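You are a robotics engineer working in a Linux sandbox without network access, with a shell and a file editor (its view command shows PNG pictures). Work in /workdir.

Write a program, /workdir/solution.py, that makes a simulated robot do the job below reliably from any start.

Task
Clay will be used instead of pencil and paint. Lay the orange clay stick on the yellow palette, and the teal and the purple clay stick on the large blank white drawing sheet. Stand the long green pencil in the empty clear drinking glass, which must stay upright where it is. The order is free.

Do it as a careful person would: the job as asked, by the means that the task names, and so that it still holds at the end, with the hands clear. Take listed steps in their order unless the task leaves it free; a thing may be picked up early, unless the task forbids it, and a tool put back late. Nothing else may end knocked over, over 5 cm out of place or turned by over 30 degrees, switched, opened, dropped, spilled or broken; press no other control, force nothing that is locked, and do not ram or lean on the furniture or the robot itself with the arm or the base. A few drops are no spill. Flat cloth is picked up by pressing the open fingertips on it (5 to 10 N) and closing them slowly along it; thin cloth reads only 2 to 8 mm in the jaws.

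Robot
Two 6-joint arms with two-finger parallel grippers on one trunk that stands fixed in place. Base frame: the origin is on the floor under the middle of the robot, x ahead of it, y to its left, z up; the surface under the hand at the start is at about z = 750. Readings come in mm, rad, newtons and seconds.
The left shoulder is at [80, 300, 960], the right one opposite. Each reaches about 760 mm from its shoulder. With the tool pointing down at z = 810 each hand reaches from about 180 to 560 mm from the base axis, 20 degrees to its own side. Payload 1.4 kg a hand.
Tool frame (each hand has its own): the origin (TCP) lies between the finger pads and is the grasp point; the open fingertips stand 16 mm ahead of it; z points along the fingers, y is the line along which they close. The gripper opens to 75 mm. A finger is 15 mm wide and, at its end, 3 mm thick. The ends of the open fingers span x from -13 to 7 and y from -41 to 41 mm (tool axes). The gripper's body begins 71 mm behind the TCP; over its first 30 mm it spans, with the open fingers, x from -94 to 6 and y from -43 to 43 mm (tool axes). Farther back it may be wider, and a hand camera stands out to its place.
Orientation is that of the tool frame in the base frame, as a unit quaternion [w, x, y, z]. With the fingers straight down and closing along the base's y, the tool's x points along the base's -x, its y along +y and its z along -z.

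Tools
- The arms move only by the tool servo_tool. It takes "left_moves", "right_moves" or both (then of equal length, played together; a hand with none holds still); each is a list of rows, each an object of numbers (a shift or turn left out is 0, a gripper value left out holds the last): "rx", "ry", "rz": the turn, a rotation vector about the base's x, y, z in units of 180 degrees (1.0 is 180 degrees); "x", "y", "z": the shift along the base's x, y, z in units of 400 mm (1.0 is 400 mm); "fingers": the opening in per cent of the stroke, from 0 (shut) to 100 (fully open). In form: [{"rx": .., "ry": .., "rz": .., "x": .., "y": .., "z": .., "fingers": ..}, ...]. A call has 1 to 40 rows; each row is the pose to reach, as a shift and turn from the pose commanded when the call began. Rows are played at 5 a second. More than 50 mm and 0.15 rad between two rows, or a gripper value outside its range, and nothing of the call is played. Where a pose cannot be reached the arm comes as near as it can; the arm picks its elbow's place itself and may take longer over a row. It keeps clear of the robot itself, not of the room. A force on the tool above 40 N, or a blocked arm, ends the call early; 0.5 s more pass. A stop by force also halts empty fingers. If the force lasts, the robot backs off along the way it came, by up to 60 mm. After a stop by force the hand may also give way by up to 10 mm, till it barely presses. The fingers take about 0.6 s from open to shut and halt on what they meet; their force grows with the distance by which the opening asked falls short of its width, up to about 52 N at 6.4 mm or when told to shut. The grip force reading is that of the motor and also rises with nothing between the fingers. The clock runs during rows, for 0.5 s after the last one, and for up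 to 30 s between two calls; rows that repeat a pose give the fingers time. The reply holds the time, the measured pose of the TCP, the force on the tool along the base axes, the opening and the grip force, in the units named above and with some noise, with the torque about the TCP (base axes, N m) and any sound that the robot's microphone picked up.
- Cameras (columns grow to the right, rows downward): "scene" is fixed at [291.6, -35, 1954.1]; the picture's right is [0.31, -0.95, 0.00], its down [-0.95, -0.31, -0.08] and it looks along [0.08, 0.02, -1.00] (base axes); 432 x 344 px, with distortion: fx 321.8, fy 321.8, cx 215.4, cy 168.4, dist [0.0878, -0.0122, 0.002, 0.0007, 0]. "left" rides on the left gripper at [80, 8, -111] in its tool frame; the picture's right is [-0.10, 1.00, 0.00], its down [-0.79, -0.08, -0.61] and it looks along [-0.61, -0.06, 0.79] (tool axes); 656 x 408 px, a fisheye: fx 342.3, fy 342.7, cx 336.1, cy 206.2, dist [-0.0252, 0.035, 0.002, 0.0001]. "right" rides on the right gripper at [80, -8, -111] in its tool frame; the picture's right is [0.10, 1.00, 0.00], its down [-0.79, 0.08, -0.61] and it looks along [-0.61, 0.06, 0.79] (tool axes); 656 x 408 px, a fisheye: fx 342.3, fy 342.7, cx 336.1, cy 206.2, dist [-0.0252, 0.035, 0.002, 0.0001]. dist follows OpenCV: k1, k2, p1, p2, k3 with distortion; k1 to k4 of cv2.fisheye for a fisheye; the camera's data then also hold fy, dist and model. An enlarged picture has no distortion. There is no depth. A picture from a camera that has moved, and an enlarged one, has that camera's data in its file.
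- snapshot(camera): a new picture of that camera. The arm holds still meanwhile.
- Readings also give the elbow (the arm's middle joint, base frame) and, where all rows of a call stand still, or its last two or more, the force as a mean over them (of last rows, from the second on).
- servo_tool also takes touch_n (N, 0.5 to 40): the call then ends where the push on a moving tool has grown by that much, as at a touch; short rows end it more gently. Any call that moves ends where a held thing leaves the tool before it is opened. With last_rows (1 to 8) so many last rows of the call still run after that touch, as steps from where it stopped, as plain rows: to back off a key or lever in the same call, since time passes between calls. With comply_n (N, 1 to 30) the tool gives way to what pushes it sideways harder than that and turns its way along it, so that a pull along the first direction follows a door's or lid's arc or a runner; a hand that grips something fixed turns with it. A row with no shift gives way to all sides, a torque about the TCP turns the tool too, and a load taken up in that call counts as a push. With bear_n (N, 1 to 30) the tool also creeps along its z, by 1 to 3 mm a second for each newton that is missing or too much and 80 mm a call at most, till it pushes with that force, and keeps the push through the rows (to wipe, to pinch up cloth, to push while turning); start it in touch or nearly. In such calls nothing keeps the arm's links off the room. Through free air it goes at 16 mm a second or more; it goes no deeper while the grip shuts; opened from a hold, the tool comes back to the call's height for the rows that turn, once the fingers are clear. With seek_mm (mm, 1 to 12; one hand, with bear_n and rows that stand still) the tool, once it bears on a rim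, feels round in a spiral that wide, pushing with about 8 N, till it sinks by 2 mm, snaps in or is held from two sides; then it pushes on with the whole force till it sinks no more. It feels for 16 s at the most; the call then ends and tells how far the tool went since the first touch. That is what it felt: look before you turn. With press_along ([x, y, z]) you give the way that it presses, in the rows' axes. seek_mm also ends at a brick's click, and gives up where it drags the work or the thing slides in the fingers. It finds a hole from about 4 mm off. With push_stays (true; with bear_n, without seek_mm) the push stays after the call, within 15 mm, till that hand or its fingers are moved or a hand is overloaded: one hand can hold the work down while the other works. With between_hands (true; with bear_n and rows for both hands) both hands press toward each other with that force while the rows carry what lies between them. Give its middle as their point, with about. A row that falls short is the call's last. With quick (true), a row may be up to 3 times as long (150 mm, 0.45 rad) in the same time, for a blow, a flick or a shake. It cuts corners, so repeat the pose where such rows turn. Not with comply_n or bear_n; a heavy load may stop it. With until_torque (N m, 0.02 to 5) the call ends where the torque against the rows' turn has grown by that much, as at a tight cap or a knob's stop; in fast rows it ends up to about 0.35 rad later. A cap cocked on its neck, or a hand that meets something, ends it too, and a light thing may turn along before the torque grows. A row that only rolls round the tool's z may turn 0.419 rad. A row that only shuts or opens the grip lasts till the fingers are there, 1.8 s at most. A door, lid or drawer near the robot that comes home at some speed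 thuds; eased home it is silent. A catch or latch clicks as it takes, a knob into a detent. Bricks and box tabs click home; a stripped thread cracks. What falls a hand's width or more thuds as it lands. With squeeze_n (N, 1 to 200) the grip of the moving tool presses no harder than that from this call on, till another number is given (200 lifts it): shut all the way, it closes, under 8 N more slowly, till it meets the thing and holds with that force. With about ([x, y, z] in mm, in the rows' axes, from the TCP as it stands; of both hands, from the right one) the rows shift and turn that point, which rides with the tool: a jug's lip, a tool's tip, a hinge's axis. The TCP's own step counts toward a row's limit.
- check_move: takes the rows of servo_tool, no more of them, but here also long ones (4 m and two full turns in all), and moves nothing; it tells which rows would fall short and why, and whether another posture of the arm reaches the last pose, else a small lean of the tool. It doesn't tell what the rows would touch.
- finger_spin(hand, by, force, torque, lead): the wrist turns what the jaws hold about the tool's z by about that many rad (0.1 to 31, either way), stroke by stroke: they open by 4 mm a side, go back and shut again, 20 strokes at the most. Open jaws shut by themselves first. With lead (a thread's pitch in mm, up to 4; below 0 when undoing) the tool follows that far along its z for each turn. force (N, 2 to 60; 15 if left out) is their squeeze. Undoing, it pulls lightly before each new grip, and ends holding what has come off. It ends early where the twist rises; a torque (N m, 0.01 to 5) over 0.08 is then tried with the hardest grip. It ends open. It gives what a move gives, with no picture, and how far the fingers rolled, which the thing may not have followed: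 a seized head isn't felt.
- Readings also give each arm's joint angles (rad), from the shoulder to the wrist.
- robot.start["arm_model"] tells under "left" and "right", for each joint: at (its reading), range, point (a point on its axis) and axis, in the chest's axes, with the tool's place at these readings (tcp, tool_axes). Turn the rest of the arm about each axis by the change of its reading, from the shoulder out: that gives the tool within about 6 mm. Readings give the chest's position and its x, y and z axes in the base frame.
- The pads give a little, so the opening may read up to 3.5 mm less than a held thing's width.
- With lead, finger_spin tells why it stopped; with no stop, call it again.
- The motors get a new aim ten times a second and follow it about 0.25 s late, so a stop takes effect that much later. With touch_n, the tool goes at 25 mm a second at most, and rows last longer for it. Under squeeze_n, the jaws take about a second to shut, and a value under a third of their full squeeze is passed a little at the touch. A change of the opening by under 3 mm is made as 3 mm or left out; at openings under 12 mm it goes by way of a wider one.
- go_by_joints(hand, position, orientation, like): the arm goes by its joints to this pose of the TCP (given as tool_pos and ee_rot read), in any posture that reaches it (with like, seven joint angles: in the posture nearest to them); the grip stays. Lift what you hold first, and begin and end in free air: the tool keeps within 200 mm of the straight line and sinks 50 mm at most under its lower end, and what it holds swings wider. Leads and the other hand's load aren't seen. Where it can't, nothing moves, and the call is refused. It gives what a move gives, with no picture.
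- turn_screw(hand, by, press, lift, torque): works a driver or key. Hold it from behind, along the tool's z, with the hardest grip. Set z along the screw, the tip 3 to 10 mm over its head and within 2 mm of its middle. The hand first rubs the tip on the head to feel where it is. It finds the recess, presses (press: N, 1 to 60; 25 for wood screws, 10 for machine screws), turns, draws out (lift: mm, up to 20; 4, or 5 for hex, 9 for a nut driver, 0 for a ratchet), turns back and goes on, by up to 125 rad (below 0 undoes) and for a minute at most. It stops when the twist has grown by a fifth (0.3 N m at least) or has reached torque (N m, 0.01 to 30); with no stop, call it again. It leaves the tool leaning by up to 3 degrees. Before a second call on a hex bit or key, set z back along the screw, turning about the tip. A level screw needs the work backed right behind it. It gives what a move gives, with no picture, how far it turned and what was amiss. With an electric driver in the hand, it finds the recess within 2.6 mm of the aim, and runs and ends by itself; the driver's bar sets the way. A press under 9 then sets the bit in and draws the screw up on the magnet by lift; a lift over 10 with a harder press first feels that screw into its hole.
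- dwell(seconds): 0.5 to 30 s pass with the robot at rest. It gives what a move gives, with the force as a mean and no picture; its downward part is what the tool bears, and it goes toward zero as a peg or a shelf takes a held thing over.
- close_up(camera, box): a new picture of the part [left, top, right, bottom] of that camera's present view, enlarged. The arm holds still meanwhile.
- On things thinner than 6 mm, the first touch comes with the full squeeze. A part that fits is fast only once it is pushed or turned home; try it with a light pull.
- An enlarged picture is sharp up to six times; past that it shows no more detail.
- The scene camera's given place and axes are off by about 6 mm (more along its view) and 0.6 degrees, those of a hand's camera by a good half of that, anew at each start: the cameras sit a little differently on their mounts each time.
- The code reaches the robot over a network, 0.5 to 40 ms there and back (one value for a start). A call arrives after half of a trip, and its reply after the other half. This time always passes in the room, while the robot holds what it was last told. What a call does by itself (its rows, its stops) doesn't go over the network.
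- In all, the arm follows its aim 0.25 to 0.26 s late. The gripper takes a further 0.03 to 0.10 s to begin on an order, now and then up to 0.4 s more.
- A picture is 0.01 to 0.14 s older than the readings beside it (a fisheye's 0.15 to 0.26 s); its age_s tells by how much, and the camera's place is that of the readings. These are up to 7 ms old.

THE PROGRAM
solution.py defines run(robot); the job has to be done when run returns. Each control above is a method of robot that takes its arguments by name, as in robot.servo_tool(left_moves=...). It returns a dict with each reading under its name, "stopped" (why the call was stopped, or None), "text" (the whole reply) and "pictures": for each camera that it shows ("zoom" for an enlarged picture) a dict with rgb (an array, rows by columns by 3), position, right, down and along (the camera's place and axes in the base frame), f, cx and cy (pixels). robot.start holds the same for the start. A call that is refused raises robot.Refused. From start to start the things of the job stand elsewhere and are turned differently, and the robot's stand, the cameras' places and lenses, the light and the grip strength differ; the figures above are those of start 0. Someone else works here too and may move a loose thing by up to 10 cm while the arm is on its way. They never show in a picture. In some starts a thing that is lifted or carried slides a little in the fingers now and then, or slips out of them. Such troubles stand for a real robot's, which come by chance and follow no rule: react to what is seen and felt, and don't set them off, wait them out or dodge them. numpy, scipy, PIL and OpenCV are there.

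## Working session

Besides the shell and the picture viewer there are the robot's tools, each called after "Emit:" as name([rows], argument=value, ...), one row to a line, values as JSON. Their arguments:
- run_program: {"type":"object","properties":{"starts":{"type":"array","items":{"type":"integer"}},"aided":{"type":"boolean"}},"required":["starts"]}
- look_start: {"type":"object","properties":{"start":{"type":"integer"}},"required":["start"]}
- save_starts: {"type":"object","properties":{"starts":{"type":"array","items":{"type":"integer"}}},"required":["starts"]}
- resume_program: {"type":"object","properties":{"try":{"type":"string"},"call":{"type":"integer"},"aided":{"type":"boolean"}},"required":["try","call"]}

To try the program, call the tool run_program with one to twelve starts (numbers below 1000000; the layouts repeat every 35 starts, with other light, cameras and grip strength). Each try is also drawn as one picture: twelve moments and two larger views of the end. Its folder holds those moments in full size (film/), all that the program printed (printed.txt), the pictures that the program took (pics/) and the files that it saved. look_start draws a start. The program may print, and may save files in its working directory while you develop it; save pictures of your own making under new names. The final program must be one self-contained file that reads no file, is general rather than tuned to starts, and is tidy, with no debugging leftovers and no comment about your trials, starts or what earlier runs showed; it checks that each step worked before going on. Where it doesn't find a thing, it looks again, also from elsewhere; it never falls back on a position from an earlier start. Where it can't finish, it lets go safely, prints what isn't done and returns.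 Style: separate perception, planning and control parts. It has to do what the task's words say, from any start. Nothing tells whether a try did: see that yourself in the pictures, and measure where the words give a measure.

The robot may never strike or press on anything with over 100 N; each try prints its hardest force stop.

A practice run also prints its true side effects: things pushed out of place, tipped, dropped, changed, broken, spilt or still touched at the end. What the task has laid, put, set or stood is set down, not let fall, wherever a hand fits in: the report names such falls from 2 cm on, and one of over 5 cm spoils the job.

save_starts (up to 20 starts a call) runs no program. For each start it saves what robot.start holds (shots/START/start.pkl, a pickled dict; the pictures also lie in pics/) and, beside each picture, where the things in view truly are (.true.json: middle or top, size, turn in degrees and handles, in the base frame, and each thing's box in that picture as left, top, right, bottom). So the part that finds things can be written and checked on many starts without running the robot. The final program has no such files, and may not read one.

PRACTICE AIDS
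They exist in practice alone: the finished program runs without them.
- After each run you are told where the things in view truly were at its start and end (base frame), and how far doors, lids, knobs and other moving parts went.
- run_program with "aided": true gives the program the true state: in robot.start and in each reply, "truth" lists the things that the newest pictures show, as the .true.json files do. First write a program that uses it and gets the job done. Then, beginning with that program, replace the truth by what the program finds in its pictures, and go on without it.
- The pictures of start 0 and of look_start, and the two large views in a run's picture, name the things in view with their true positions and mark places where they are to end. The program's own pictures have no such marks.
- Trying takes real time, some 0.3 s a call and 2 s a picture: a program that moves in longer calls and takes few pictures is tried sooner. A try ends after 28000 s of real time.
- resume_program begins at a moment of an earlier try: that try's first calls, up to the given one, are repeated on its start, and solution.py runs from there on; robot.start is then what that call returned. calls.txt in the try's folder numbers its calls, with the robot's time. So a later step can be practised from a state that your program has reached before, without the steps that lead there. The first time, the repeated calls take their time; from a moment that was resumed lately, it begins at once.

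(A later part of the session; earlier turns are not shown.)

Emit:
run_program(starts=[167,168,174,101])

```text
start 167: the program ran to its end; ended at 881 s after 647 calls; force stops 0; side effects: none; picture: runs/016_start167/film.png
truly, at the start (base frame, mm): clay stick middle [474.0, -205.0, 755.0]; paint palette middle [314.0, -339.0, 756.0], turned -105.0 degrees; clay stick middle [587.0, 21.0, 755.0]; drawing sheet middle [410.0, 99.0, 750.0], its own corners [[585.0, 147.0, 750.0], [423.0, 281.0, 750.0], [234.0, 52.0, 750.0], [396.0, -82.0, 750.0]], 100% lying open; clay stick middle [516.0, 276.0, 755.0]; pencil middle [500.0, -70.0, 753.0], turned 4.0 degrees; water glass middle [566.0, -213.0, 816.0], turned -120.0 degrees; mobile phone middle [305.0, -153.0, 754.0], turned 142.0 degrees; water jug middle [589.0, -405.0, 815.0], turned 175.0 degrees; phone power button middle [273.0, -174.0, 754.0], slid to -0.0 (shut 0.0, open 1.0); phone volume button middle [250.0, -155.0, 754.0], slid to -0.0 (shut 0.0, open 1.0); paint box middle [700.0, -269.0, 758.0], turned 47.0 degrees; modelling clay box middle [717.0, 231.0, 760.0], turned 140.0 degrees; pale paper sheet middle [757.0, 141.0, 750.0], its own corners [[935.0, 105.0, 750.0], [850.0, 297.0, 750.0], [579.0, 176.0, 750.0], [664.0, -16.0, 750.0]], 100% lying open; clay box flap middle [778.0, 180.0, 759.0], turned to 0.0 degrees (shut 0.0, open 170.0); art brush middle [803.0, -293.0, 755.0], turned 47.0 degrees
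truly, at the end (base frame, mm): clay stick middle [356.0, -333.0, 767.0]; paint palette middle [318.0, -338.0, 756.0], turned -105.0 degrees; clay stick middle [400.0, 94.0, 755.0]; drawing sheet middle [412.0, 94.0, 750.0], its own corners [[586.0, 145.0, 750.0], [421.0, 275.0, 750.0], [237.0, 42.0, 750.0], [402.0, -88.0, 750.0]], 100% lying open; clay stick middle [454.0, 151.0, 755.0]; pencil middle [579.0, -202.0, 848.0], turned -129.0 degrees; water glass middle [566.0, -213.0, 816.0], turned -120.0 degrees; mobile phone middle [305.0, -153.0, 754.0], turned 142.0 degrees
truly, parts that move: phone power button slides from 0 (shut) to 1 (open) mm: -0 at the start, -0 to -0 on the way, -0 at the end; phone volume button slides from 0 (shut) to 1 (open) mm: -0 at the start, -0 to -0 on the way, -0 at the end; clay box flap turns from 0 (shut) to 170 (open) degrees: 0 at the start, 0 to 0 on the way, 0 at the end; clay tray slides from 0 (shut) to 150 (open) mm: -0 at the start, -0 to -0 on the way, -0 at the end
Looking again, as the fingers do not get round the orange clay stick.
Looking again, as the fingers do not get round the orange clay stick.
Looking again, as FAULT lay.
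Looking again, as FAULT lay.
Looking again, as FAULT lay.
Looking again, as the pencil does not reach the bottom of the glass.
Looking again, as the pencil is not to be seen in the glass.
calls 647 real 1303s

start 168: the program ran to its end; ended at 1009 s after 726 calls; force stops 0; side effects: green pencil is still touched; picture: runs/016_start168/film.png
truly, at the start (base frame, mm): clay stick middle [509.0, -170.0, 755.0]; paint palette middle [415.0, -309.0, 756.0], turned -43.0 degrees; clay stick middle [622.0, 57.0, 755.0]; drawing sheet middle [445.0, 135.0, 750.0], its own corners [[621.0, 182.0, 750.0], [459.0, 316.0, 750.0], [270.0, 87.0, 750.0], [431.0, -47.0, 750.0]], 100% lying open; clay stick middle [552.0, 311.0, 755.0]; pencil middle [527.0, -42.0, 753.0], turned -104.0 degrees; water glass middle [635.0, -120.0, 816.0], turned -116.0 degrees; phone power button middle [309.0, -138.0, 754.0], slid to -0.0 (shut 0.0, open 1.0); mobile phone middle [340.0, -118.0, 754.0], turned 142.0 degrees; water jug middle [624.0, -370.0, 815.0], turned 175.0 degrees; phone volume button middle [285.0, -120.0, 754.0], slid to -0.0 (shut 0.0, open 1.0); paint box middle [736.0, -234.0, 758.0], turned 47.0 degrees; modelling clay box middle [752.0, 266.0, 760.0], turned 140.0 degrees; clay tray middle [752.0, 266.0, 754.0], slid to -0.0 (shut 0.0, open 150.0); pale paper sheet middle [792.0, 176.0, 750.0], its own corners [[971.0, 140.0, 750.0], [885.0, 332.0, 750.0], [614.0, 212.0, 750.0], [699.0, 20.0, 750.0]], 100% lying open; clay box flap middle [813.0, 215.0, 759.0], turned to 0.0 degrees (shut 0.0, open 170.0)
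truly, at the end (base frame, mm): clay stick middle [396.0, -301.0, 767.0]; paint palette middle [415.0, -309.0, 756.0], turned -43.0 degrees; clay stick middle [487.0, 189.0, 755.0]; drawing sheet middle [439.0, 128.0, 750.0], its own corners [[615.0, 174.0, 750.0], [454.0, 309.0, 750.0], [263.0, 82.0, 750.0], [424.0, -53.0, 750.0]], 100% lying open; clay stick middle [416.0, 113.0, 755.0]; pencil middle [215.0, 298.0, 964.0], turned -178.0 degrees; water glass middle [635.0, -120.0, 816.0], turned -116.0 degrees; mobile phone middle [340.0, -118.0, 754.0], turned 142.0 degrees
truly, parts that move: phone power button slides from 0 (shut) to 1 (open) mm: -0 at the start, -0 to -0 on the way, -0 at the end; phone volume button slides from 0 (shut) to 1 (open) mm: -0 at the start, -0 to -0 on the way, -0 at the end; clay tray slides from 0 (shut) to 150 (open) mm: -0 at the start, -0 to -0 on the way, -0 at the end; clay box flap turns from 0 (shut) to 170 (open) degrees: 0 at the start, 0 to 0 on the way, 0 at the end
Looking again, as FAULT lay.
Looking again, as FAULT lay.
Looking again, as FAULT lay.
Looking again, as the pencil's low end is not to be seen.
Looking again, as the pencil's low end is not to be seen.
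Looking again, as the pencil does not reach the bottom of the glass.
Looking again, as there is no clear way.
Looking again, as there is no clear way.
Looking again, as there is no clear way.
Looking again, as there is no clear way.
Looking again, as there is no clear way.
Looking again, as there is no clear way.
Looking again, as there is no clear way.
Looking again, as there is no clear way.
Looking again, as there is no clear way.
Could not clear away, as there is no clear way.
Could not clear away, as there is no clear way.
Could not clear away, as there is no clear way.
Not done: the pencil has not been seen at the glass.
calls 726 real 1570s

start 174: the program ran to its end; ended at 675 s after 482 calls; force stops 0; side effects: none; picture: runs/016_start174/film.png
truly, at the start (base frame, mm): clay stick middle [480.0, 240.0, 755.0]; paint palette middle [428.0, -21.0, 756.0], turned 1.0 degrees; clay stick middle [400.0, 480.0, 755.0]; drawing sheet middle [219.0, 410.0, 750.0], its own corners [[310.0, 568.0, 750.0], [101.0, 548.0, 750.0], [129.0, 252.0, 750.0], [338.0, 272.0, 750.0]], 100% lying open; clay stick middle [170.0, 610.0, 755.0]; pencil middle [488.0, 273.0, 753.0], turned 0.0 degrees; water glass middle [455.0, 406.0, 816.0], turned 97.0 degrees; mobile phone middle [324.0, 157.0, 754.0], turned -173.0 degrees; phone power button middle [316.0, 121.0, 754.0], slid to -0.0 (shut 0.0, open 1.0); sketch book middle [430.0, -542.0, 959.0], turned 92.0 degrees; sketch book middle [460.0, -548.0, 941.0], turned 90.0 degrees; water jug middle [703.0, 180.0, 815.0], turned -140.0 degrees; paint box middle [685.0, 355.0, 758.0], turned 92.0 degrees; paper sheet middle [516.0, 629.0, 751.0], its own corners [[635.0, 767.0, 750.0], [425.0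, 787.0, 751.0], [399.0, 491.0, 755.0], [607.0, 471.0, 750.0]], 100% lying open; paper sheet middle [580.0, 605.0, 750.0], its own corners [[704.0, 738.0, 750.0], [496.0, 767.0, 751.0], [455.0, 473.0, 750.0], [663.0, 444.0, 750.0]], 100% lying open; pale paper sheet middle [436.0, 685.0, 750.0], its own corners [[587.0, 786.0, 750.0], [391.0, 861.0, 750.0], [284.0, 584.0, 750.0], [480.0, 508.0, 750.0]], 100% lying open
truly, at the end (base frame, mm): clay stick middle [425.0, -21.0, 767.0]; paint palette middle [429.0, -21.0, 756.0], turned 1.0 degrees; clay stick middle [258.0, 395.0, 755.0]; drawing sheet middle [220.0, 410.0, 750.0], its own corners [[309.0, 568.0, 750.0], [100.0, 547.0, 750.0], [130.0, 252.0, 750.0], [339.0, 273.0, 750.0]], 100% lying open; clay stick middle [204.0, 485.0, 755.0]; pencil middle [472.0, 403.0, 848.0], turned 171.0 degrees; water glass middle [455.0, 406.0, 816.0], turned 97.0 degrees; jar candle middle [295.0, -530.0, 979.0], turned 180.0 degrees; sea shell middle [185.0, -525.0, 946.0], turned 98.0 degrees; sketch book middle [430.0, -542.0, 959.0], turned 92.0 degrees; mobile phone middle [324.0, 157.0, 754.0], turned -173.0 degrees; sketch book middle [460.0, -548.0, 941.0], turned 90.0 degrees
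truly, parts that move: phone power button slides from 0 (shut) to 1 (open) mm: -0 at the start, -0 to -0 on the way, -0 at the end; clay tray slides from 0 (shut) to 150 (open) mm: -0 at the start, -0 to -0 on the way, -0 at the end; clay box flap turns from 0 (shut) to 170 (open) degrees: 0 at the start, 0 to 0 on the way, 0 at the end; phone volume button slides from 0 (shut) to 1 (open) mm: -0 at the start, -0 to -0 on the way, -0 at the end
Looking again, as FAULT lay.
Looking again, as FAULT lay.
Looking again, as FAULT lay.
Looking again, as the pencil does not reach the bottom of the glass.
Looking again, as the pencil is not to be seen in the glass.
calls 482 real 1044s

start 101: the program ran to its end; ended at 745 s after 539 calls; force stops 0; side effects: none; picture: runs/016_start101/film.png
truly, at the start (base frame, mm): clay stick middle [439.0, -241.0, 755.0]; paint palette middle [295.0, -391.0, 756.0], turned 114.0 degrees; clay stick middle [552.0, -14.0, 755.0]; drawing sheet middle [374.0, 64.0, 750.0], its own corners [[550.0, 112.0, 750.0], [388.0, 245.0, 750.0], [199.0, 16.0, 750.0], [361.0, -117.0, 750.0]], 100% lying open; clay stick middle [481.0, 240.0, 755.0]; pencil middle [446.0, -87.0, 753.0], turned 39.0 degrees; water glass middle [492.0, -161.0, 816.0], turned 32.0 degrees; water jug middle [554.0, -440.0, 815.0], turned 175.0 degrees; mobile phone middle [269.0, -189.0, 754.0], turned 142.0 degrees; phone power button middle [238.0, -209.0, 754.0], slid to -0.0 (shut 0.0, open 1.0); phone volume button middle [215.0, -190.0, 754.0], slid to -0.0 (shut 0.0, open 1.0); paint box middle [665.0, -304.0, 758.0], turned 47.0 degrees; modelling clay box middle [681.0, 195.0, 760.0], turned 140.0 degrees; clay tray middle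 [682.0, 195.0, 754.0], slid to -0.0 (shut 0.0, open 150.0); clay box flap middle [743.0, 144.0, 759.0], turned to 0.0 degrees (shut 0.0, open 170.0); art brush middle [767.0, -329.0, 755.0], turned 47.0 degrees
truly, at the end (base frame, mm): clay stick middle [326.0, -356.0, 767.0]; paint palette middle [295.0, -391.0, 756.0], turned 114.0 degrees; clay stick middle [374.0, 70.0, 755.0]; drawing sheet middle [377.0, 61.0, 750.0], its own corners [[549.0, 120.0, 750.0], [379.0, 243.0, 750.0], [205.0, 3.0, 750.0], [375.0, -120.0, 750.0]], 100% lying open; clay stick middle [422.0, 130.0, 755.0]; pencil middle [500.0, -144.0, 848.0], turned -114.0 degrees; water glass middle [492.0, -161.0, 816.0], turned 32.0 degrees; mobile phone middle [269.0, -189.0, 754.0], turned 142.0 degrees; water jug middle [554.0, -440.0, 815.0], turned 175.0 degrees
truly, parts that move: phone power button slides from 0 (shut) to 1 (open) mm: -0 at the start, -0 to -0 on the way, -0 at the end; phone volume button slides from 0 (shut) to 1 (open) mm: -0 at the start, -0 to -0 on the way, -0 at the end; clay tray slides from 0 (shut) to 150 (open) mm: -0 at the start, -0 to -0 on the way, -0 at the end; clay box flap turns from 0 (shut) to 170 (open) degrees: 0 at the start, 0 to 0 on the way, 0 at the end
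Looking again, as FAULT lay.
Looking again, as FAULT lay.
Looking again, as FAULT lay.
Looking again, as the pencil does not reach the bottom of the glass.
Looking again, as the pencil is not to be seen in the glass.
calls 539 real 1223s
```

```bash
cd /workdir && ls && ls runs 2>/dev/null; wc -l src/*.py; cat dev/build.sh; cat dev/faults2.py
```

```text
dev
pics
runs
shots
solution.py
src
start0
viz
003_start7
004_start0
005_start1
005_start10
005_start12
005_start18
005_start2
005_start22
005_start24
005_start29
005_start31
005_start34
005_start5
005_start7
006_start3
007_start0
007_start10
007_start21
007_start22
007_start34
008_start35
008_start37
008_start45
008_start56
008_start57
008_start69
009_start13
009_start3
009_start34
009_start57
010_start35
010_start57
010_start69
010_start71
010_start75
010_start94
011_start104
011_start106
011_start57
011_start70
011_start72
011_start76
011_start91
011_start96
012_start101
012_start102
012_start107
012_start139
012_start84
012_start86
012_start89
012_start90
012_start92
012_start93
013_start112
013_start118
013_start125
013_start131
013_start136
013_start137
013_start141
013_start79
014_start112
014_start143
014_start145
014_start148
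014_start149
014_start150
014_start151
014_start152
014_start155
014_start157
015_start158
015_start161
015_start164
015_start165
015_start57
016_start101
016_start167
016_start168
016_start174
  210 src/00_base.py
  588 src/10_perception.py
  123 src/20_arm.py
  369 src/21_planning.py
  158 src/30_control.py
  367 src/40_task.py
 1815 total
#!/bin/sh
cd /workdir; cat src/*.py > solution.py; [ "$1" = dev ] && cat dev/hook.py >> solution.py; python -c "import solution" && wc -l solution.py; rm -rf __pycache__

# ---- fault injection (dev only): blind scene camera, failing steps
_blind={'glass','palette','teal'}; _n=Counter()
_read=Scene.read.__func__
def _read2(cls,*a):
    s=_read(cls,*a)
    return replace(s,glass=None if 'glass' in _blind else s.glass,areas={k:v for k,v in s.areas.items() if k not in _blind},bars={k:v for k,v in s.bars.items() if k not in _blind})
Scene.read=classmethod(_read2)
_sf=Job.search_for
def _sf2(j,name):
    try: _sf(j,name); _say(f"FOUND {name}: {_f(j.scene)} {[_f(b) for b in j.sightings.values()]}")
    finally: _blind.discard(name)
Job.search_for=_sf2
_lay=Job.lay_stick
def _lay2(j,h):
    if j.pick.colour=='orange':
        _n['o']+=1
        if _n['o']<=3: raise Trouble('FAULT lay')
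    _lay(j,h)
    if j.pick.colour=='orange' and _n['o']==4: _n['redo']=1
Job.lay_stick=_lay2
_un=Job.undone
def _un2(j):
    if _n['redo']==1: _n['redo']=2; j.to_redo.add('orange'); _say('FAULT redo orange')
    return _un(j)
Job.undone=_un2
_td=Hand.touch_down
def _td2(h,goal,*a):
    r=_td(h,goal,*a)
    if goal.p[2]>850 and not _n['g']: _n['g']=1; return 30.
    return r
Hand.touch_down=_td2
_sp=shows_pencil_in
def shows_pencil_in(*a):
    _n['s']+=1; r=_sp(*a); _say(f'shows {r}'); return r and _n['s']>1
```

```bash
cd /workdir && cat src/40_task.py
```

```text
# ---------------------------------------------------------------- the job

NAMES = {"orange": "orange clay stick", "teal": "teal clay stick", "purple": "purple clay stick", "green": "pencil"}
MOST_ROUNDS, MOST_SEARCHES, MOST_DELIVERIES = 24, 2, 3
# How far below its expected height a hand feels for a surface.
DEEPEST_ON_TABLE, DEEPEST_OVER_HOLLOWS, DEEPEST_IN_GLASS = 25.0, 3.0, 18.0


class Job:
    """Looks, picks the next thing, brings it to its goal, and looks again, till all is seen to be done."""

    def __init__(self, robot):
        self.link = Link(robot)
        self.hands = {name: Hand(self.link, name) for name in HANDS}
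        self.eyes = Eyes(robot, list(self.hands.values()))
        self.scene = Scene()
        self.table = None
        self.pick = None
        self.sightings = {}
        self.to_redo = set()
        self.attempts, self.searches = Counter(), Counter()
        self.deliveries = 0

    def planner(self, hand):
        other, = (other for other in self.hands.values() if other is not hand)
        return Planner(hand.arm, other.balls(HAND_HULL), self.eyes.overview.position, self.scene)

    def travel(self, hand, *goals):
        """Go to the first of the poses to which a clear way leads, and tell which one that is."""
        for index, goal in enumerate(goals):
            legs = self.planner(hand).route(hand.pose, goal, hand.outline, 4.0 if hand.load else 0.0)
            if legs:
                hand.travel(legs)
                return index
        raise Trouble("there is no clear way")

    # Looking

    def stand_clear(self, points):
        """Park the arms where they hide few of the points."""
        for hand in self.hands.values():
            hand.travel(self.planner(hand).way_to_park(hand.pose, points, hand.outline))

    def survey(self):
        """Look at the places of the things, and at the whole table if that does not show them all."""
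        table, rims = TopView.whole(BAR_LEVEL), TopView.whole(RIM_LEVEL)
        everywhere = self.eyes.workspace()
        known = everywhere[self.scene.covers(everywhere)]
        for wanted in (known, everywhere) if len(known) > 3 else (everywhere,):
            for _ in range(3):
                wanted = wanted[~table.sees(wanted)]
                if len(wanted) < 3:
                    break
                self.stand_clear(wanted)
                for picture in self.eyes.close_ups(wanted):
                    table.add(picture)
                    rims.add(picture)
                if table.sees(wanted).sum() < 3:
                    break
            scene = Scene.read(table, rims, self.eyes.overview.position, self.scene)
            if scene.complete or self.holder():
                break
        self.scene, self.table = scene.filled_in(self.scene, self.sightings), table
        if not scene.has("sheet") and not self.holder():
            self.search_for_sheet()

    def overlook(self, point, earlier):
        """A picture of that point by a hand's camera, fitted to the survey; its pose joins the earlier ones."""
        goals = [(self.planner(hand).lookout(point, earlier), hand) for hand in self.hands.values()]
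        for goal, hand in sorted((pair for pair in goals if pair[0]), key=lambda pair: pair[0].cost):
            legs = self.planner(hand).route(hand.pose, goal.pose, hand.outline)
            if legs:
                hand.travel(legs)
                earlier.append(goal.pose)
                picture = self.eyes.from_hand(hand)
                picture.position += offset_between(TopView.whole(BAR_LEVEL, picture), self.table, point)
                self.stand_clear(self.scene.landmarks())
                return picture
        return None

    def search_for_sheet(self):
        """In bright light only the hands' cameras tell the sheet from the table. Each look asks for less."""
        expected, earlier, finds = self.scene.likely_sheet(self.table), [], []
        for least_score in (0.19, 0.15, 0.11) + (() if self.scene.has("sheet") else (0.0,)):
            picture = self.overlook(expected, earlier)
            if not picture:
                return
            finds.append(find_sheet(TopView.whole(BAR_LEVEL, picture), self.table, expected, play=3))
            score, sheet = max(finds, key=lambda find: find[0])
            if score > least_score:
                self.scene = self.scene.with_areas(sheet=sheet)
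                return

    def search_for(self, name):
        """Look over the table with the hands' cameras, first where the scene camera shows nothing."""
        x, y = combinations([200.0, 380.0, 560.0], np.linspace(-400, 560, 5))
        points = np.stack([x, y, np.full_like(x, TABLE_Z)], -1)
        hidden = self.table.points(~self.table.seen)[::200]
        for point in sorted(points, key=lambda point: -(norm(hidden - point) < 150).sum()):
            picture = self.overlook(point, [])
            if not picture:
                continue
            if name == "green" and self.scene.pencil_stands and shows_pencil_in(picture, self.scene.glass):
                self.to_redo.discard(name)
                return
            glimpse = Scene.glimpse(picture, point)
            if glimpse.has(name):
                self.scene = self.scene.filled_in(glimpse, {})
                self.sightings.update({colour: bar for colour, bar in glimpse.bars.items() if colour == name})
                return
        raise Trouble(f"the {NAMES.get(name, name)} is not to be seen")

    def sight(self, hand, pick, search=False):
        """The pick, moved to where the hand's camera shows its bar; None if it does not."""
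        picture, size = self.eyes.from_hand(hand), pick.bar.size
        bar = replace(pick.bar, centre=pick.bar.centre * LEVEL + (pick.surface + size[2] / 2) * UP)
        if search:
            found = find_bar(TopView.around(bar.centre, 150, 0.8, picture), pick.colour, 0.2) or bar
            bar = replace(found.facing(bar.axis), size=size)
        bar = fit_outline(picture, pick.colour, bar, pick.grip.slide)
        return bar and replace(pick, bar=bar, surface=bar.centre[2] - size[2] / 2)

    def check_glass(self):
        """Make sure, as far as the arms leave it in view, that the glass is still where the plans have it."""
        glass = self.scene.glass
        if not glass:
            return
        view = TopView.around(glass.rim, 150, 1.0, self.eyes.close_up(glass.rim, 4))
        found = find_glass(view)
        if norm(found.foot - glass.foot) > 12 if found else view.sees(glass.rim_points()).mean() > 0.9:
            self.scene = replace(self.scene, glass=found or glass)
            raise Trouble("the glass is not where it was")

    def recalibrate(self, shift):
        self.eyes.shift = self.eyes.shift + shift * LEVEL
        self.scene = self.scene.shifted(shift * LEVEL)

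    # Picking

    def undone(self):
        return [colour for colour in GOALS if colour in self.to_redo or not self.scene.is_done(colour)]

    def holder(self):
        return next((hand for hand in self.hands.values() if hand.load), None)

    def handicap(self, pick):
        """The pencil comes last, as it makes the glass a bigger obstacle; what has failed often is put off too."""
        tries = [sum(count for kind, count in self.attempts.items() if kind[:n] == pick.kind[:n]) for n in (1, 2, 3)]
        return 35.0 * (pick.colour == "green") + np.maximum(np.array(tries) - [2, 2, 1], 0) @ [2.0, 2.0, 3.0]

    def choose(self):
        best = None
        for colour, hand in product(self.undone(), self.hands.values()):
            if self.scene.has(colour, GOALS[colour]):
                best = self.planner(hand).best_pick(colour, self.handicap, best.cost if best else np.inf) or best
        return best

    def approach(self, hand, pick):
        """Hover over the bar and see it from there. A great difference may be a move or an error of either camera."""
        hand.set_opening(pick.opening + 20)
        for attempt in range(4):
            self.travel(hand, hover(pick.pose, HIGH_HOVER))
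            seen = self.sight(hand, pick, search=True)
            self.sightings.pop(pick.colour, None)
            if not seen:
                break
            shift = (seen.pose.p - pick.pose.p) * LEVEL
            tolerance = np.clip(pick.clearance - 12, 10, 20 if self.eyes.shift.any() else 30)
            if norm(shift) < tolerance and seen.bar.axis @ pick.bar.axis > np.cos(0.2):
                self.check_glass()
                return seen
            if attempt == 0 or norm(shift) > 30:
                self.sightings[pick.colour], before = seen.bar, self.scene
                self.survey()
                if norm(shift) > 65 or not self.scene.agrees_with(before):
                    break
            self.recalibrate(0.65 * shift)
            pick = replace(pick, bar=seen.bar.shifted(-0.35 * shift))
        raise Trouble(f"things round the {NAMES[pick.colour]} are not where they were")

    def straddle(self, hand, pick, deepest):
        """Bring the open fingers down on both sides of the bar; the result has the height at which they touched."""
        hand.set_opening(pick.opening)
        for _ in range(4):
            hand.settle(hover(pick.pose, LOW_HOVER), 4)
            aimed, pick = pick, self.sight(hand, pick)
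            if not pick or norm(pick.pose.p - aimed.pose.p) > 28:
                raise Trouble(f"the {NAMES[aimed.colour]} has moved")
            felt = replace(pick, surface=pick.surface + hand.touch_down(pick.pose, FIRM_TOUCH, deepest))
            pick = self.sight(hand, felt) or felt
            if pick.is_met_at(hand.pose):
                return replace(pick.taken_at(hand.pose), surface=felt.surface)
        raise Trouble(f"the fingers do not get round the {NAMES[pick.colour]}")

    def fetch(self, planned):
        hand = self.hands[planned.hand]
        self.attempts[planned.kind] += 1
        deepest = DEEPEST_ON_TABLE if planned.surface == TABLE_Z else DEEPEST_OVER_HOLLOWS
        self.pick = pick = self.straddle(hand, self.approach(hand, planned), deepest)
        surveyed = self.scene.bars[pick.colour].facing(pick.bar.axis)
        self.recalibrate(pick.bar.at(pick.grip.slide) - surveyed.at(pick.grip.slide))
        if pick.grip.roll:
            rise = (pick.opening - pick.bar.size[1]) / 2 * abs(pick.grip.roll)
            hand.shift(-(rise + (4.0 if pick.colour == "green" else 0.0)) * UP)
        elif pick.colour != "green":
            hand.rise_to(pick.pose.p[2] + 1)
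        hand.grip(pick.grip.load(pick.bar.size))
        hand.lift()

    # Putting down

    def set_down(self, hand, pose):
        hand.touch_down(pose, LIGHT_TOUCH, DEEPEST_OVER_HOLLOWS)
        hand.release()
        hand.lift()

    def lay_stick(self, hand):
        goal = GOALS[self.pick.colour]
        spot = self.planner(hand).spot(self.pick, self.scene.areas[goal])
        if not spot:
            raise Trouble(f"no spot on the {goal} is within reach")
        self.travel(hand, spot.pose.shifted((CARRY_HEIGHT - 8) * UP))
        stick = hand.load.in_base(spot.pose)
        view = TopView.around(stick.centre, 70, 1.0, self.eyes.from_hand(hand))
        if not is_free(view, stick, self.pick.colour):
            raise Trouble(f"the spot on the {goal} has changed")
        self.check_glass()
        self.set_down(hand, spot.pose)

    def measure_pencil(self, hand):
        """Correct the held pencil's direction and the glass's place by one picture that shows both."""
        glass, pencil = self.scene.glass, hand.load.in_base(hand.pose)
        picture = self.eyes.close_up(glass.rim, 5)
        view = TopView.around(glass.rim, 110, 0.8, picture)
        found = find_glass(view, 0.45)
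        if norm(found.foot - glass.foot) > 10 if found else view.sees(glass.rim_points()).mean() > 0.5:
            self.check_glass()
            raise Trouble("the glass's rim is not where it was")
        end = find_pencil_end(picture, pencil)
        if end is None:
            raise Trouble("the pencil's low end is not to be seen")
        held_at = pencil.at(-abs(self.pick.grip.slide))
        axis = unit(end - held_at)
        hand.load = Bar(held_at + axis * abs(self.pick.grip.slide), axis, pencil.size).in_tool(hand.pose)
        self.scene = replace(self.scene, glass=found or glass)

    def aim_pencil(self, hand):
        """Bring the pencil's low end over the middle of the glass; the result is the way into it."""
        ways = [way for _, way in self.planner(hand).insertions(hand.load)[:60:15]]
        self.check_glass()
        way = ways[self.travel(hand, *(way.pose(hand.load, self.scene.glass, 0.0).shifted(ARRIVAL) for way in ways))]
        for _ in range(5):
            hand.settle(way.pose(hand.load, self.scene.glass, 0.0), 4)
            self.measure_pencil(hand)
            if norm((hand.load.in_base(hand.pose).at(PENCIL_SIZE[0] / 2) - self.scene.glass.rim) * LEVEL) < 8.5:
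                return way
        raise Trouble("the pencil does not come to rest over the glass")

    def stand_pencil(self, hand):
        way = self.aim_pencil(hand)
        *steps, seated = (way.pose(hand.load, self.scene.glass, share) for share in (0.0, 0.35, 0.7, 1.0))
        room, = self.planner(hand).clearance_at(Pose.joined(seated), hand.arm.hand_balls(PENCIL_RELEASE))
        try:
            for step in steps:
                hand.settle(step, 5)
            if hand.touch_down(seated, LIGHT_TOUCH, min(room - 5, DEEPEST_IN_GLASS)) > 25:
                raise Trouble("the pencil does not reach the bottom of the glass")
        except Trouble:
            self.drop_lost_load(hand)
            hand.follow(Pose.joined(steps[0], *(step for step in steps if step.p[2] > hand.pose.p[2]))[::-1], FINE_STEP)
            raise
        hand.set_opening(PENCIL_RELEASE)
        self.scene = replace(self.scene, pencil_stands=True)
        hand.follow(withdrawn(hand.pose), FINE_STEP)
        if not shows_pencil_in(self.eyes.from_hand(hand), self.scene.glass):
            self.to_redo.add("green")
            raise Trouble("the pencil is not to be seen in the glass")

    # The whole

    def raise_hands(self):
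        for hand in self.hands.values():
            hand.follow(hand.pose.shifted(max(PARK_HEIGHT - hand.pose.p[2], 0) * UP))

    def drop_lost_load(self, hand):
        """What has slipped is to be put down anew. A lost pencil may be in the glass till it is seen to lie."""
        if hand.load and not hand.holds(hand.load):
            hand.load = None
            self.to_redo.add(self.pick.colour)
            if self.pick.colour == "green":
                self.scene = replace(self.scene, pencil_stands=True)

    def recover(self):
        """After trouble, find out what the fingers still hold, and bring the hands off the table."""
        if self.holder():
            self.link.wait(1.5)
        for hand in self.hands.values():
            self.drop_lost_load(hand)
            if hand.pose.p[2] < TABLE_Z + CARRY_HEIGHT:
                if hand.squeezes and not hand.load:
                    hand.release()
                hand.lift()

    def put_back(self, hand):
        """Lay what is held where it was taken, but with the fingers square to the table."""
        pose = replace(self.pick, grip=replace(self.pick.grip, roll=0.0)).pose
        self.travel(hand, pose.shifted(CARRY_HEIGHT * UP))
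        self.set_down(hand, pose)

    def advance(self):
        """Bring one thing to its goal; False if there is no way to begin."""
        if not self.holder():
            for name in ("glass", "palette", *self.undone()):
                if not self.scene.has(name) and self.searches[name] < MOST_SEARCHES:
                    self.searches[name] += 1
                    self.search_for(name)
                    return True
            pick = self.choose()
            if not pick:
                return False
            self.deliveries = 0
            self.fetch(pick)
        self.deliveries += 1
        if self.deliveries > MOST_DELIVERIES or self.planner(self.holder()).finish_cost(self.pick) == np.inf:
            self.attempts[self.pick.kind] += 1
            self.put_back(self.holder())
        else:
            (self.stand_pencil if self.pick.colour == "green" else self.lay_stick)(self.holder())
        self.to_redo.discard(self.pick.colour)
        return True

    def work(self):
        idle = 0
        for _ in range(MOST_ROUNDS):
            try:
                self.recover()
                self.survey()
                if not self.holder() and not self.undone():
                    return
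                idle = 0 if self.advance() else idle + 1
                if idle > 1:
                    return
            except Trouble as trouble:
                print(f"Looking again, as {trouble}.")

    def wind_up(self):
        """Put back what is still held, take the hands away, and tell what is not done."""
        for _ in range(3):
            try:
                self.recover()
                if self.holder():
                    self.put_back(self.holder())
                self.stand_clear(self.scene.landmarks())
                break
            except Trouble as trouble:
                print(f"Could not clear away, as {trouble}.")
        for colour in self.undone():
            print(f"Not done: the {NAMES[colour]} has not been seen at the {GOALS[colour]}.")


def run(robot):
    job = Job(robot)
    job.raise_hands()
    job.work()
    job.wind_up()
```

```bash
cd /workdir && cat src/00_base.py src/20_arm.py
```

```text
"""Lay three clay sticks on the palette and the drawing sheet, and stand the pencil in the glass.

Lengths are in mm, angles in rad, and positions in the robot's base frame.
"""
from collections import Counter
from dataclasses import dataclass, field, replace
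from itertools import product

import cv2
import numpy as np
from scipy import ndimage
from scipy.optimize import least_squares
from scipy.spatial.transform import Rotation, Slerp

HANDS = ("left", "right")
UP = np.array([0.0, 0.0, 1.0])
LEVEL = np.array([1.0, 1.0, 0.0])
TOOL_DOWN = np.diag([-1.0, 1.0, -1.0])
FULL_OPENING = 75.0
PLATE = np.array([[-70.0, -415.0, 825.0], [170.0, 415.0, 893.0]])

GOALS = {"orange": "palette", "teal": "sheet", "purple": "sheet", "green": "glass"}
TABLE_Z = 750.0
STICK_SIZE = (70.0, 19.0, 10.0)
STICK_ON_EDGE = (70.0, 10.0, 19.0)
PENCIL_SIZE = (187.0, 8.0, 7.0)
PENCIL_GREEN = 149.0
SHEET_SIZE = (297.0, 210.0)
PALETTE_HEIGHT = 12.0
GLASS_RADIUS, GLASS_TAPER, GLASS_HEIGHT, GLASS_FLOOR = 31.0, 0.04, 132.0, 9.0
JUG_RADIUS, JUG_HANDLE, JUG_HEIGHT = 45.0, 45.0, 130.0


class Trouble(Exception):
    """A step did not work out; the job has to be looked at afresh."""


def norm(v):
    return np.linalg.norm(v, axis=-1)


def unit(v):
    return v / np.maximum(norm(v), 1e-9)[..., None]


def turn(vector):
    """Rotation matrices for rotation vectors."""
    return Rotation.from_rotvec(vector).as_matrix()


def turn_about(axis, angle):
    return turn(np.multiply.outer(angle, np.eye(3)["xyz".index(axis)]))


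def turn_vector(matrix):
    return Rotation.from_matrix(matrix).as_rotvec()


def heading(angle):
    """Horizontal unit vectors."""
    return np.stack([np.cos(angle), np.sin(angle), np.zeros_like(angle)], -1)


def azimuth_of(v):
    return np.arctan2(v[..., 1], v[..., 0])


def beyond(*excess):
    """The signed distance from a shape, given how far a point lies outside it in perpendicular directions."""
    excess = np.stack(np.broadcast_arrays(*excess), -1)
    return norm(np.maximum(excess, 0)) + np.minimum(excess.max(-1), 0)


def box_distance(points, box):
    return beyond(*np.moveaxis(abs(points - box.mean(0)) - np.ptp(box, axis=0) / 2, -1, 0))


def combinations(*values):
    """One array for each argument; together they run through every combination."""
    return [grid.ravel() for grid in np.meshgrid(*values, indexing="ij")]


@dataclass(frozen=True)
class Pose:
    """A position and a rotation matrix, or arrays of them."""
    p: np.ndarray
    R: np.ndarray

    def __getitem__(self, index):
        return Pose(self.p[index], self.R[index])

    @classmethod
    def joined(cls, *paths):
        return cls(np.concatenate([np.reshape(path.p, (-1, 3)) for path in paths]),
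                   np.concatenate([np.reshape(path.R, (-1, 3, 3)) for path in paths]))

    def turn_from(self, other):
        return turn_vector(self.R @ np.swapaxes(other.R, -1, -2))

    def shifted(self, shift):
        p = self.p + shift
        return Pose(p, np.broadcast_to(self.R, p.shape + (3,)))

    def to_base(self, point):
        return self.p + self.R @ point

    def to_tool(self, point):
        return self.R.T @ (point - self.p)


@dataclass(frozen=True)
class Bar:
    """A clay stick or the pencil; its size is length, width and height."""
    centre: np.ndarray
    axis: np.ndarray
    size: tuple

    def at(self, along):
        return self.centre + np.multiply.outer(along, self.axis)

    def points(self, count=9):
        return self.at(np.linspace(-0.5, 0.5, count) * self.size[0])

    def distance(self, points):
        """The level distance from a bar that lies flat."""
        offsets = points - self.centre
        return beyond(abs(offsets @ self.axis) - self.size[0] / 2,
                      abs(offsets @ np.cross(UP, self.axis)) - self.size[1] / 2)

    def shifted(self, shift):
        return replace(self, centre=self.centre + shift)

    def facing(self, direction):
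        return self if self.axis @ direction >= 0 else replace(self, axis=-self.axis)

    def in_tool(self, pose):
        return Bar(pose.to_tool(self.centre), pose.R.T @ self.axis, self.size)

    def in_base(self, pose):
        return Bar(pose.to_base(self.centre), pose.R @ self.axis, self.size)


@dataclass(frozen=True)
class Vessel:
    """An upright round thing that narrows from its rim downward by taper mm a mm."""
    foot: np.ndarray
    radius: float
    height: float
    taper: float = 0.0

    @property
    def rim(self):
        return self.foot + self.height * UP

    @property
    def with_pencil(self):
        """The room that a pencil may take up when it leans in this vessel."""
        return Vessel(self.foot, 2 * self.radius, GLASS_FLOOR + PENCIL_SIZE[0], 0.4)

    def rim_points(self, count=16):
        return self.rim + self.radius * heading(np.arange(count) * 2 * np.pi / count)

    def distance(self, points):
        above = points[..., 2] - self.rim[2]
        return beyond(norm((points - self.foot)[..., :2]) - self.radius - self.taper * np.minimum(above, 0), above)

    def shifted(self, shift):
        return replace(self, foot=self.foot + shift)


@dataclass(frozen=True)
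class Grid:
    """Square cells on a level plane. Rows run along x, columns along y."""
    corner: np.ndarray
    step: float

    def point(self, index):
        return self.corner + self.step * np.asarray(index, float) @ np.eye(3)[:2]

    def cells(self, shape):
        return self.point(np.moveaxis(np.indices(shape), 0, -1))

    def sample(self, layer, points):
        index = np.clip(np.round((points - self.corner)[..., :2] / self.step), 0, np.array(layer.shape) - 1).astype(int)
        return layer[index[..., 0], index[..., 1]]


@dataclass(frozen=True)
class Area:
    """A level surface; depth holds each cell's distance from its edge, negative outside."""
    grid: Grid
    depth: np.ndarray

    @property
    def z(self):
        return self.grid.corner[2]

    @property
    def middle(self):
        return self.grid.point(np.argwhere(self.depth >= self.depth.max() - 2).mean(0))

    def margin(self, points):
        return self.grid.sample(self.depth, points)

    def deep_points(self, spacing, depth):
        stride = max(int(spacing / self.grid.step), 1)
        return self.grid.point(np.argwhere(self.depth[::stride, ::stride] >= depth) * stride)

    def shifted(self, shift):
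        return replace(self, grid=Grid(self.grid.corner + shift, self.grid.step))


# ---------------------------------------------------------------- planning: the arm

# Cuts through a finger in the tool frame: z, lowest x, highest x, thickness.
FINGER_SECTIONS = ((16, -13, 7, 3), (0, -22, 7, 7), (-16, -34, 8, 12), (-32, -46, 8, 18), (-46, -86, 9, 25),
                   (-60, -88, 10, 30))
FINGERTIP = np.array([[-13.0, 0.0, 16.0], [7.0, 0.0, 16.0]])
PINCH = np.array([-3.0, 0.0, 11.0])
# The hand's camera, and the middle of the part of its view that the fingers leave free.
HAND_CAMERA, CLEAR_RAY = np.array([80.0, 0.0, -111.0]), np.array([-0.36, 0.0, 0.933])
# Balls along the arm: link, share of its length, radius.
ARM_BALLS = ([(0, share, 45) for share in (0.4, 0.6, 0.8)] + [(1, 0.0, 55)]
             + [(1, share, 42) for share in (0.2, 0.4, 0.6, 0.8)]
             + [(2, 0.0, 48), (2, 0.5, 45), (3, 0.0, 38), (3, 0.5, 36), (3, 1.0, 36)])
# A few balls (x, y, z, radius) that enclose the whole hand.
HAND_HULL = np.array([[-10, 0, -15, 58], [-44, 0, -70, 85], [-44, 0, -130, 45], [20, 0, -125, 30], [80, 0, -122, 35]])


class Arm:
    """Kinematics and shape of one arm.

    A posture holds the azimuth, the upper arm's dip, the elbow's bend and the wrist's pitch, swing and roll.
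    Points in the arm's vertical plane are complex numbers: radius + 1j * height.
    """

    def __init__(self, start, hand):
        model = start["arm_model"][hand]
        used = [i for i, (low, high) in enumerate(model["range"]) if high > low]
        chest = np.array(start["chest axes"]).T
        joints = np.array(model["point"])[used] @ chest.T + start["chest position"]
        axes = np.array(model["axis"])[used] @ chest.T
        tool = Pose(chest @ model["tcp"] + start["chest position"], chest @ np.array(model["tool_axes"]).T)
        self.hand = hand
        self.side = 1.0 if hand == "left" else -1.0
        self.base = joints[0] * LEVEL
        self.wrist = tool.to_tool(joints[5] + axes[5] * ((joints[4] - joints[5]) @ axes[5]))
        azimuth, wrist, pitch, _, _ = self._wrist_angles(tool)
        self.shoulder, elbow, knuckle = (joints[1:4] - self.base) @ heading(azimuth) + 1j * joints[1:4, 2]
        self.upper, self.fore = abs(elbow - self.shoulder), abs(knuckle - elbow)
        self.link = (wrist - knuckle) * np.exp(-1j * pitch)
        signs = np.sign([axes[0, 2], 1, 1, 1, -axes[4] @ tool.R[:, 0], axes[5] @ tool.R[:, 2]])
        travel = np.array(model["range"])[used] - np.array(model["at"])[used, None]
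        self.limits = np.sort(self._solve(tool)[0][:, None] + signs[:, None] * travel)

    def _wrist_angles(self, pose):
        wrist = pose.to_base(self.wrist) - self.base
        azimuth = azimuth_of(wrist)
        out, fingers = heading(azimuth), pose.R[..., 2]
        swing = np.arcsin(np.clip((fingers * np.cross(UP, out)).sum(-1), -1, 1))
        pitch = np.arctan2((fingers * out).sum(-1), -fingers[..., 2])
        hinge = out * np.cos(pitch)[..., None] + UP * np.sin(pitch)[..., None]
        roll = np.arctan2((hinge * pose.R[..., 1]).sum(-1), -(hinge * pose.R[..., 0]).sum(-1))
        return azimuth, norm(wrist[..., :2]) + 1j * wrist[..., 2], pitch, swing, roll

    def _solve(self, pose):
        azimuth, wrist, pitch, swing, roll = self._wrist_angles(pose)
        span = wrist - self.link * np.exp(1j * pitch) - self.shoulder
        cosine = (abs(span) ** 2 - self.upper ** 2 - self.fore ** 2) / (2 * self.upper * self.fore)
        bend = np.arccos(np.clip(cosine, -1, 1))
        rise = np.angle(span) + np.arctan2(self.fore * np.sin(bend), self.upper + self.fore * np.cos(bend))
        return np.stack([azimuth, -rise, bend, rise - bend - pitch, swing, roll], -1), abs(cosine) < 1

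    def posture(self, pose):
        return self._solve(pose)[0]

    def slack(self, posture):
        """The angle left to the nearest joint limit, to the stretched elbow or to the wrist's singularity."""
        to_limit = np.minimum(posture - self.limits[:, 0], self.limits[:, 1] - posture).min(-1)
        return np.minimum(to_limit, np.minimum(posture[..., 2] - 0.3, 1.4 - abs(posture[..., 4])))

    def reach(self, pose):
        """The slack at these poses; negative where they are out of reach."""
        posture, solved = self._solve(pose)
        return np.where(solved, self.slack(posture), -1.0)

    def _chain(self, posture):
        azimuth, dip, bend, flex = np.moveaxis(posture[..., :4], -1, 0)
        pitch = -dip - bend - flex
        elbow = self.shoulder + self.upper * np.exp(-1j * dip)
        knuckle = elbow + self.fore * np.exp(-1j * (dip + bend))
        wrist = knuckle + self.link * np.exp(1j * pitch)
        plane = np.stack([self.shoulder + 0 * elbow, elbow, knuckle, wrist, wrist + 70 * np.exp(1j * pitch)], -1)
        return self.base + plane.real[..., None] * heading(azimuth)[..., None, :] + plane.imag[..., None] * UP, pitch

    def pose(self, posture):
        chain, pitch = self._chain(posture)
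        R = (turn_about("z", posture[..., 0]) @ turn_about("y", -pitch) @ turn_about("x", posture[..., 4])
             @ TOOL_DOWN @ turn_about("z", posture[..., 5]))
        return Pose(chain[..., 3, :] - R @ self.wrist, R)

    @staticmethod
    def finger_points(gap):
        """For each finger, points on its faces in the tool frame."""
        return np.array([[(x, side * (gap / 2 + y), z) for z, back, front, thick in FINGER_SECTIONS for y in (0, thick)
                          for x in np.linspace(back, front, 2 + int((front - back) / 22))] for side in (-1, 1)])

    def hand_balls(self, gap, load=None):
        """Rows (x, y, z, radius) in the tool frame that outline the hand, its camera and a bar that it holds."""
        balls = [(*point, 0) for point in self.finger_points(gap).reshape(-1, 3)]
        balls += [(x, y, z, 0) for x, y, z in product(np.linspace(-98, 10, 5), (-45, 0, 45), (-62, -90))]
        balls += [(-44, 0, z, 31) for z in (-105, -135)] + [(-86, 0, -98, 16)]
        balls += [(x, self.side * x / 10, -125, 6) for x in (0, 20, 40, 60)] + [(87, self.side * 8, -122, 17)]
        if load:
            balls += [(*point, load.size[2] / 2) for point in load.points(int(load.size[0] / 12))]
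        return np.array(balls, float)

    def balls(self, posture, in_tool):
        """Centres and radii of the given balls in the tool frame, followed by balls along the arm's links."""
        chain, _ = self._chain(posture)
        pose = self.pose(posture)
        hand = pose.p[..., None, :] + in_tool[:, :3] @ np.swapaxes(pose.R, -1, -2)
        link, share, radii = np.array(ARM_BALLS).T
        first, second = chain[..., link.astype(int), :], chain[..., link.astype(int) + 1, :]
        return np.concatenate([hand, first + (second - first) * share[:, None]], -2), np.r_[in_tool[:, 3], radii]

    @staticmethod
    def own_clearance(centres, radii):
        """The gap between the hand and the upper arm, given the result of balls."""
        hand = slice(-len(ARM_BALLS))
        upper = [i - len(ARM_BALLS) for i, (link, _, _) in enumerate(ARM_BALLS) if link == 0]
        gaps = norm(centres[..., hand, None, :] - centres[..., None, upper, :]) - radii[hand, None] - radii[upper]
        return gaps.min((-2, -1))
```

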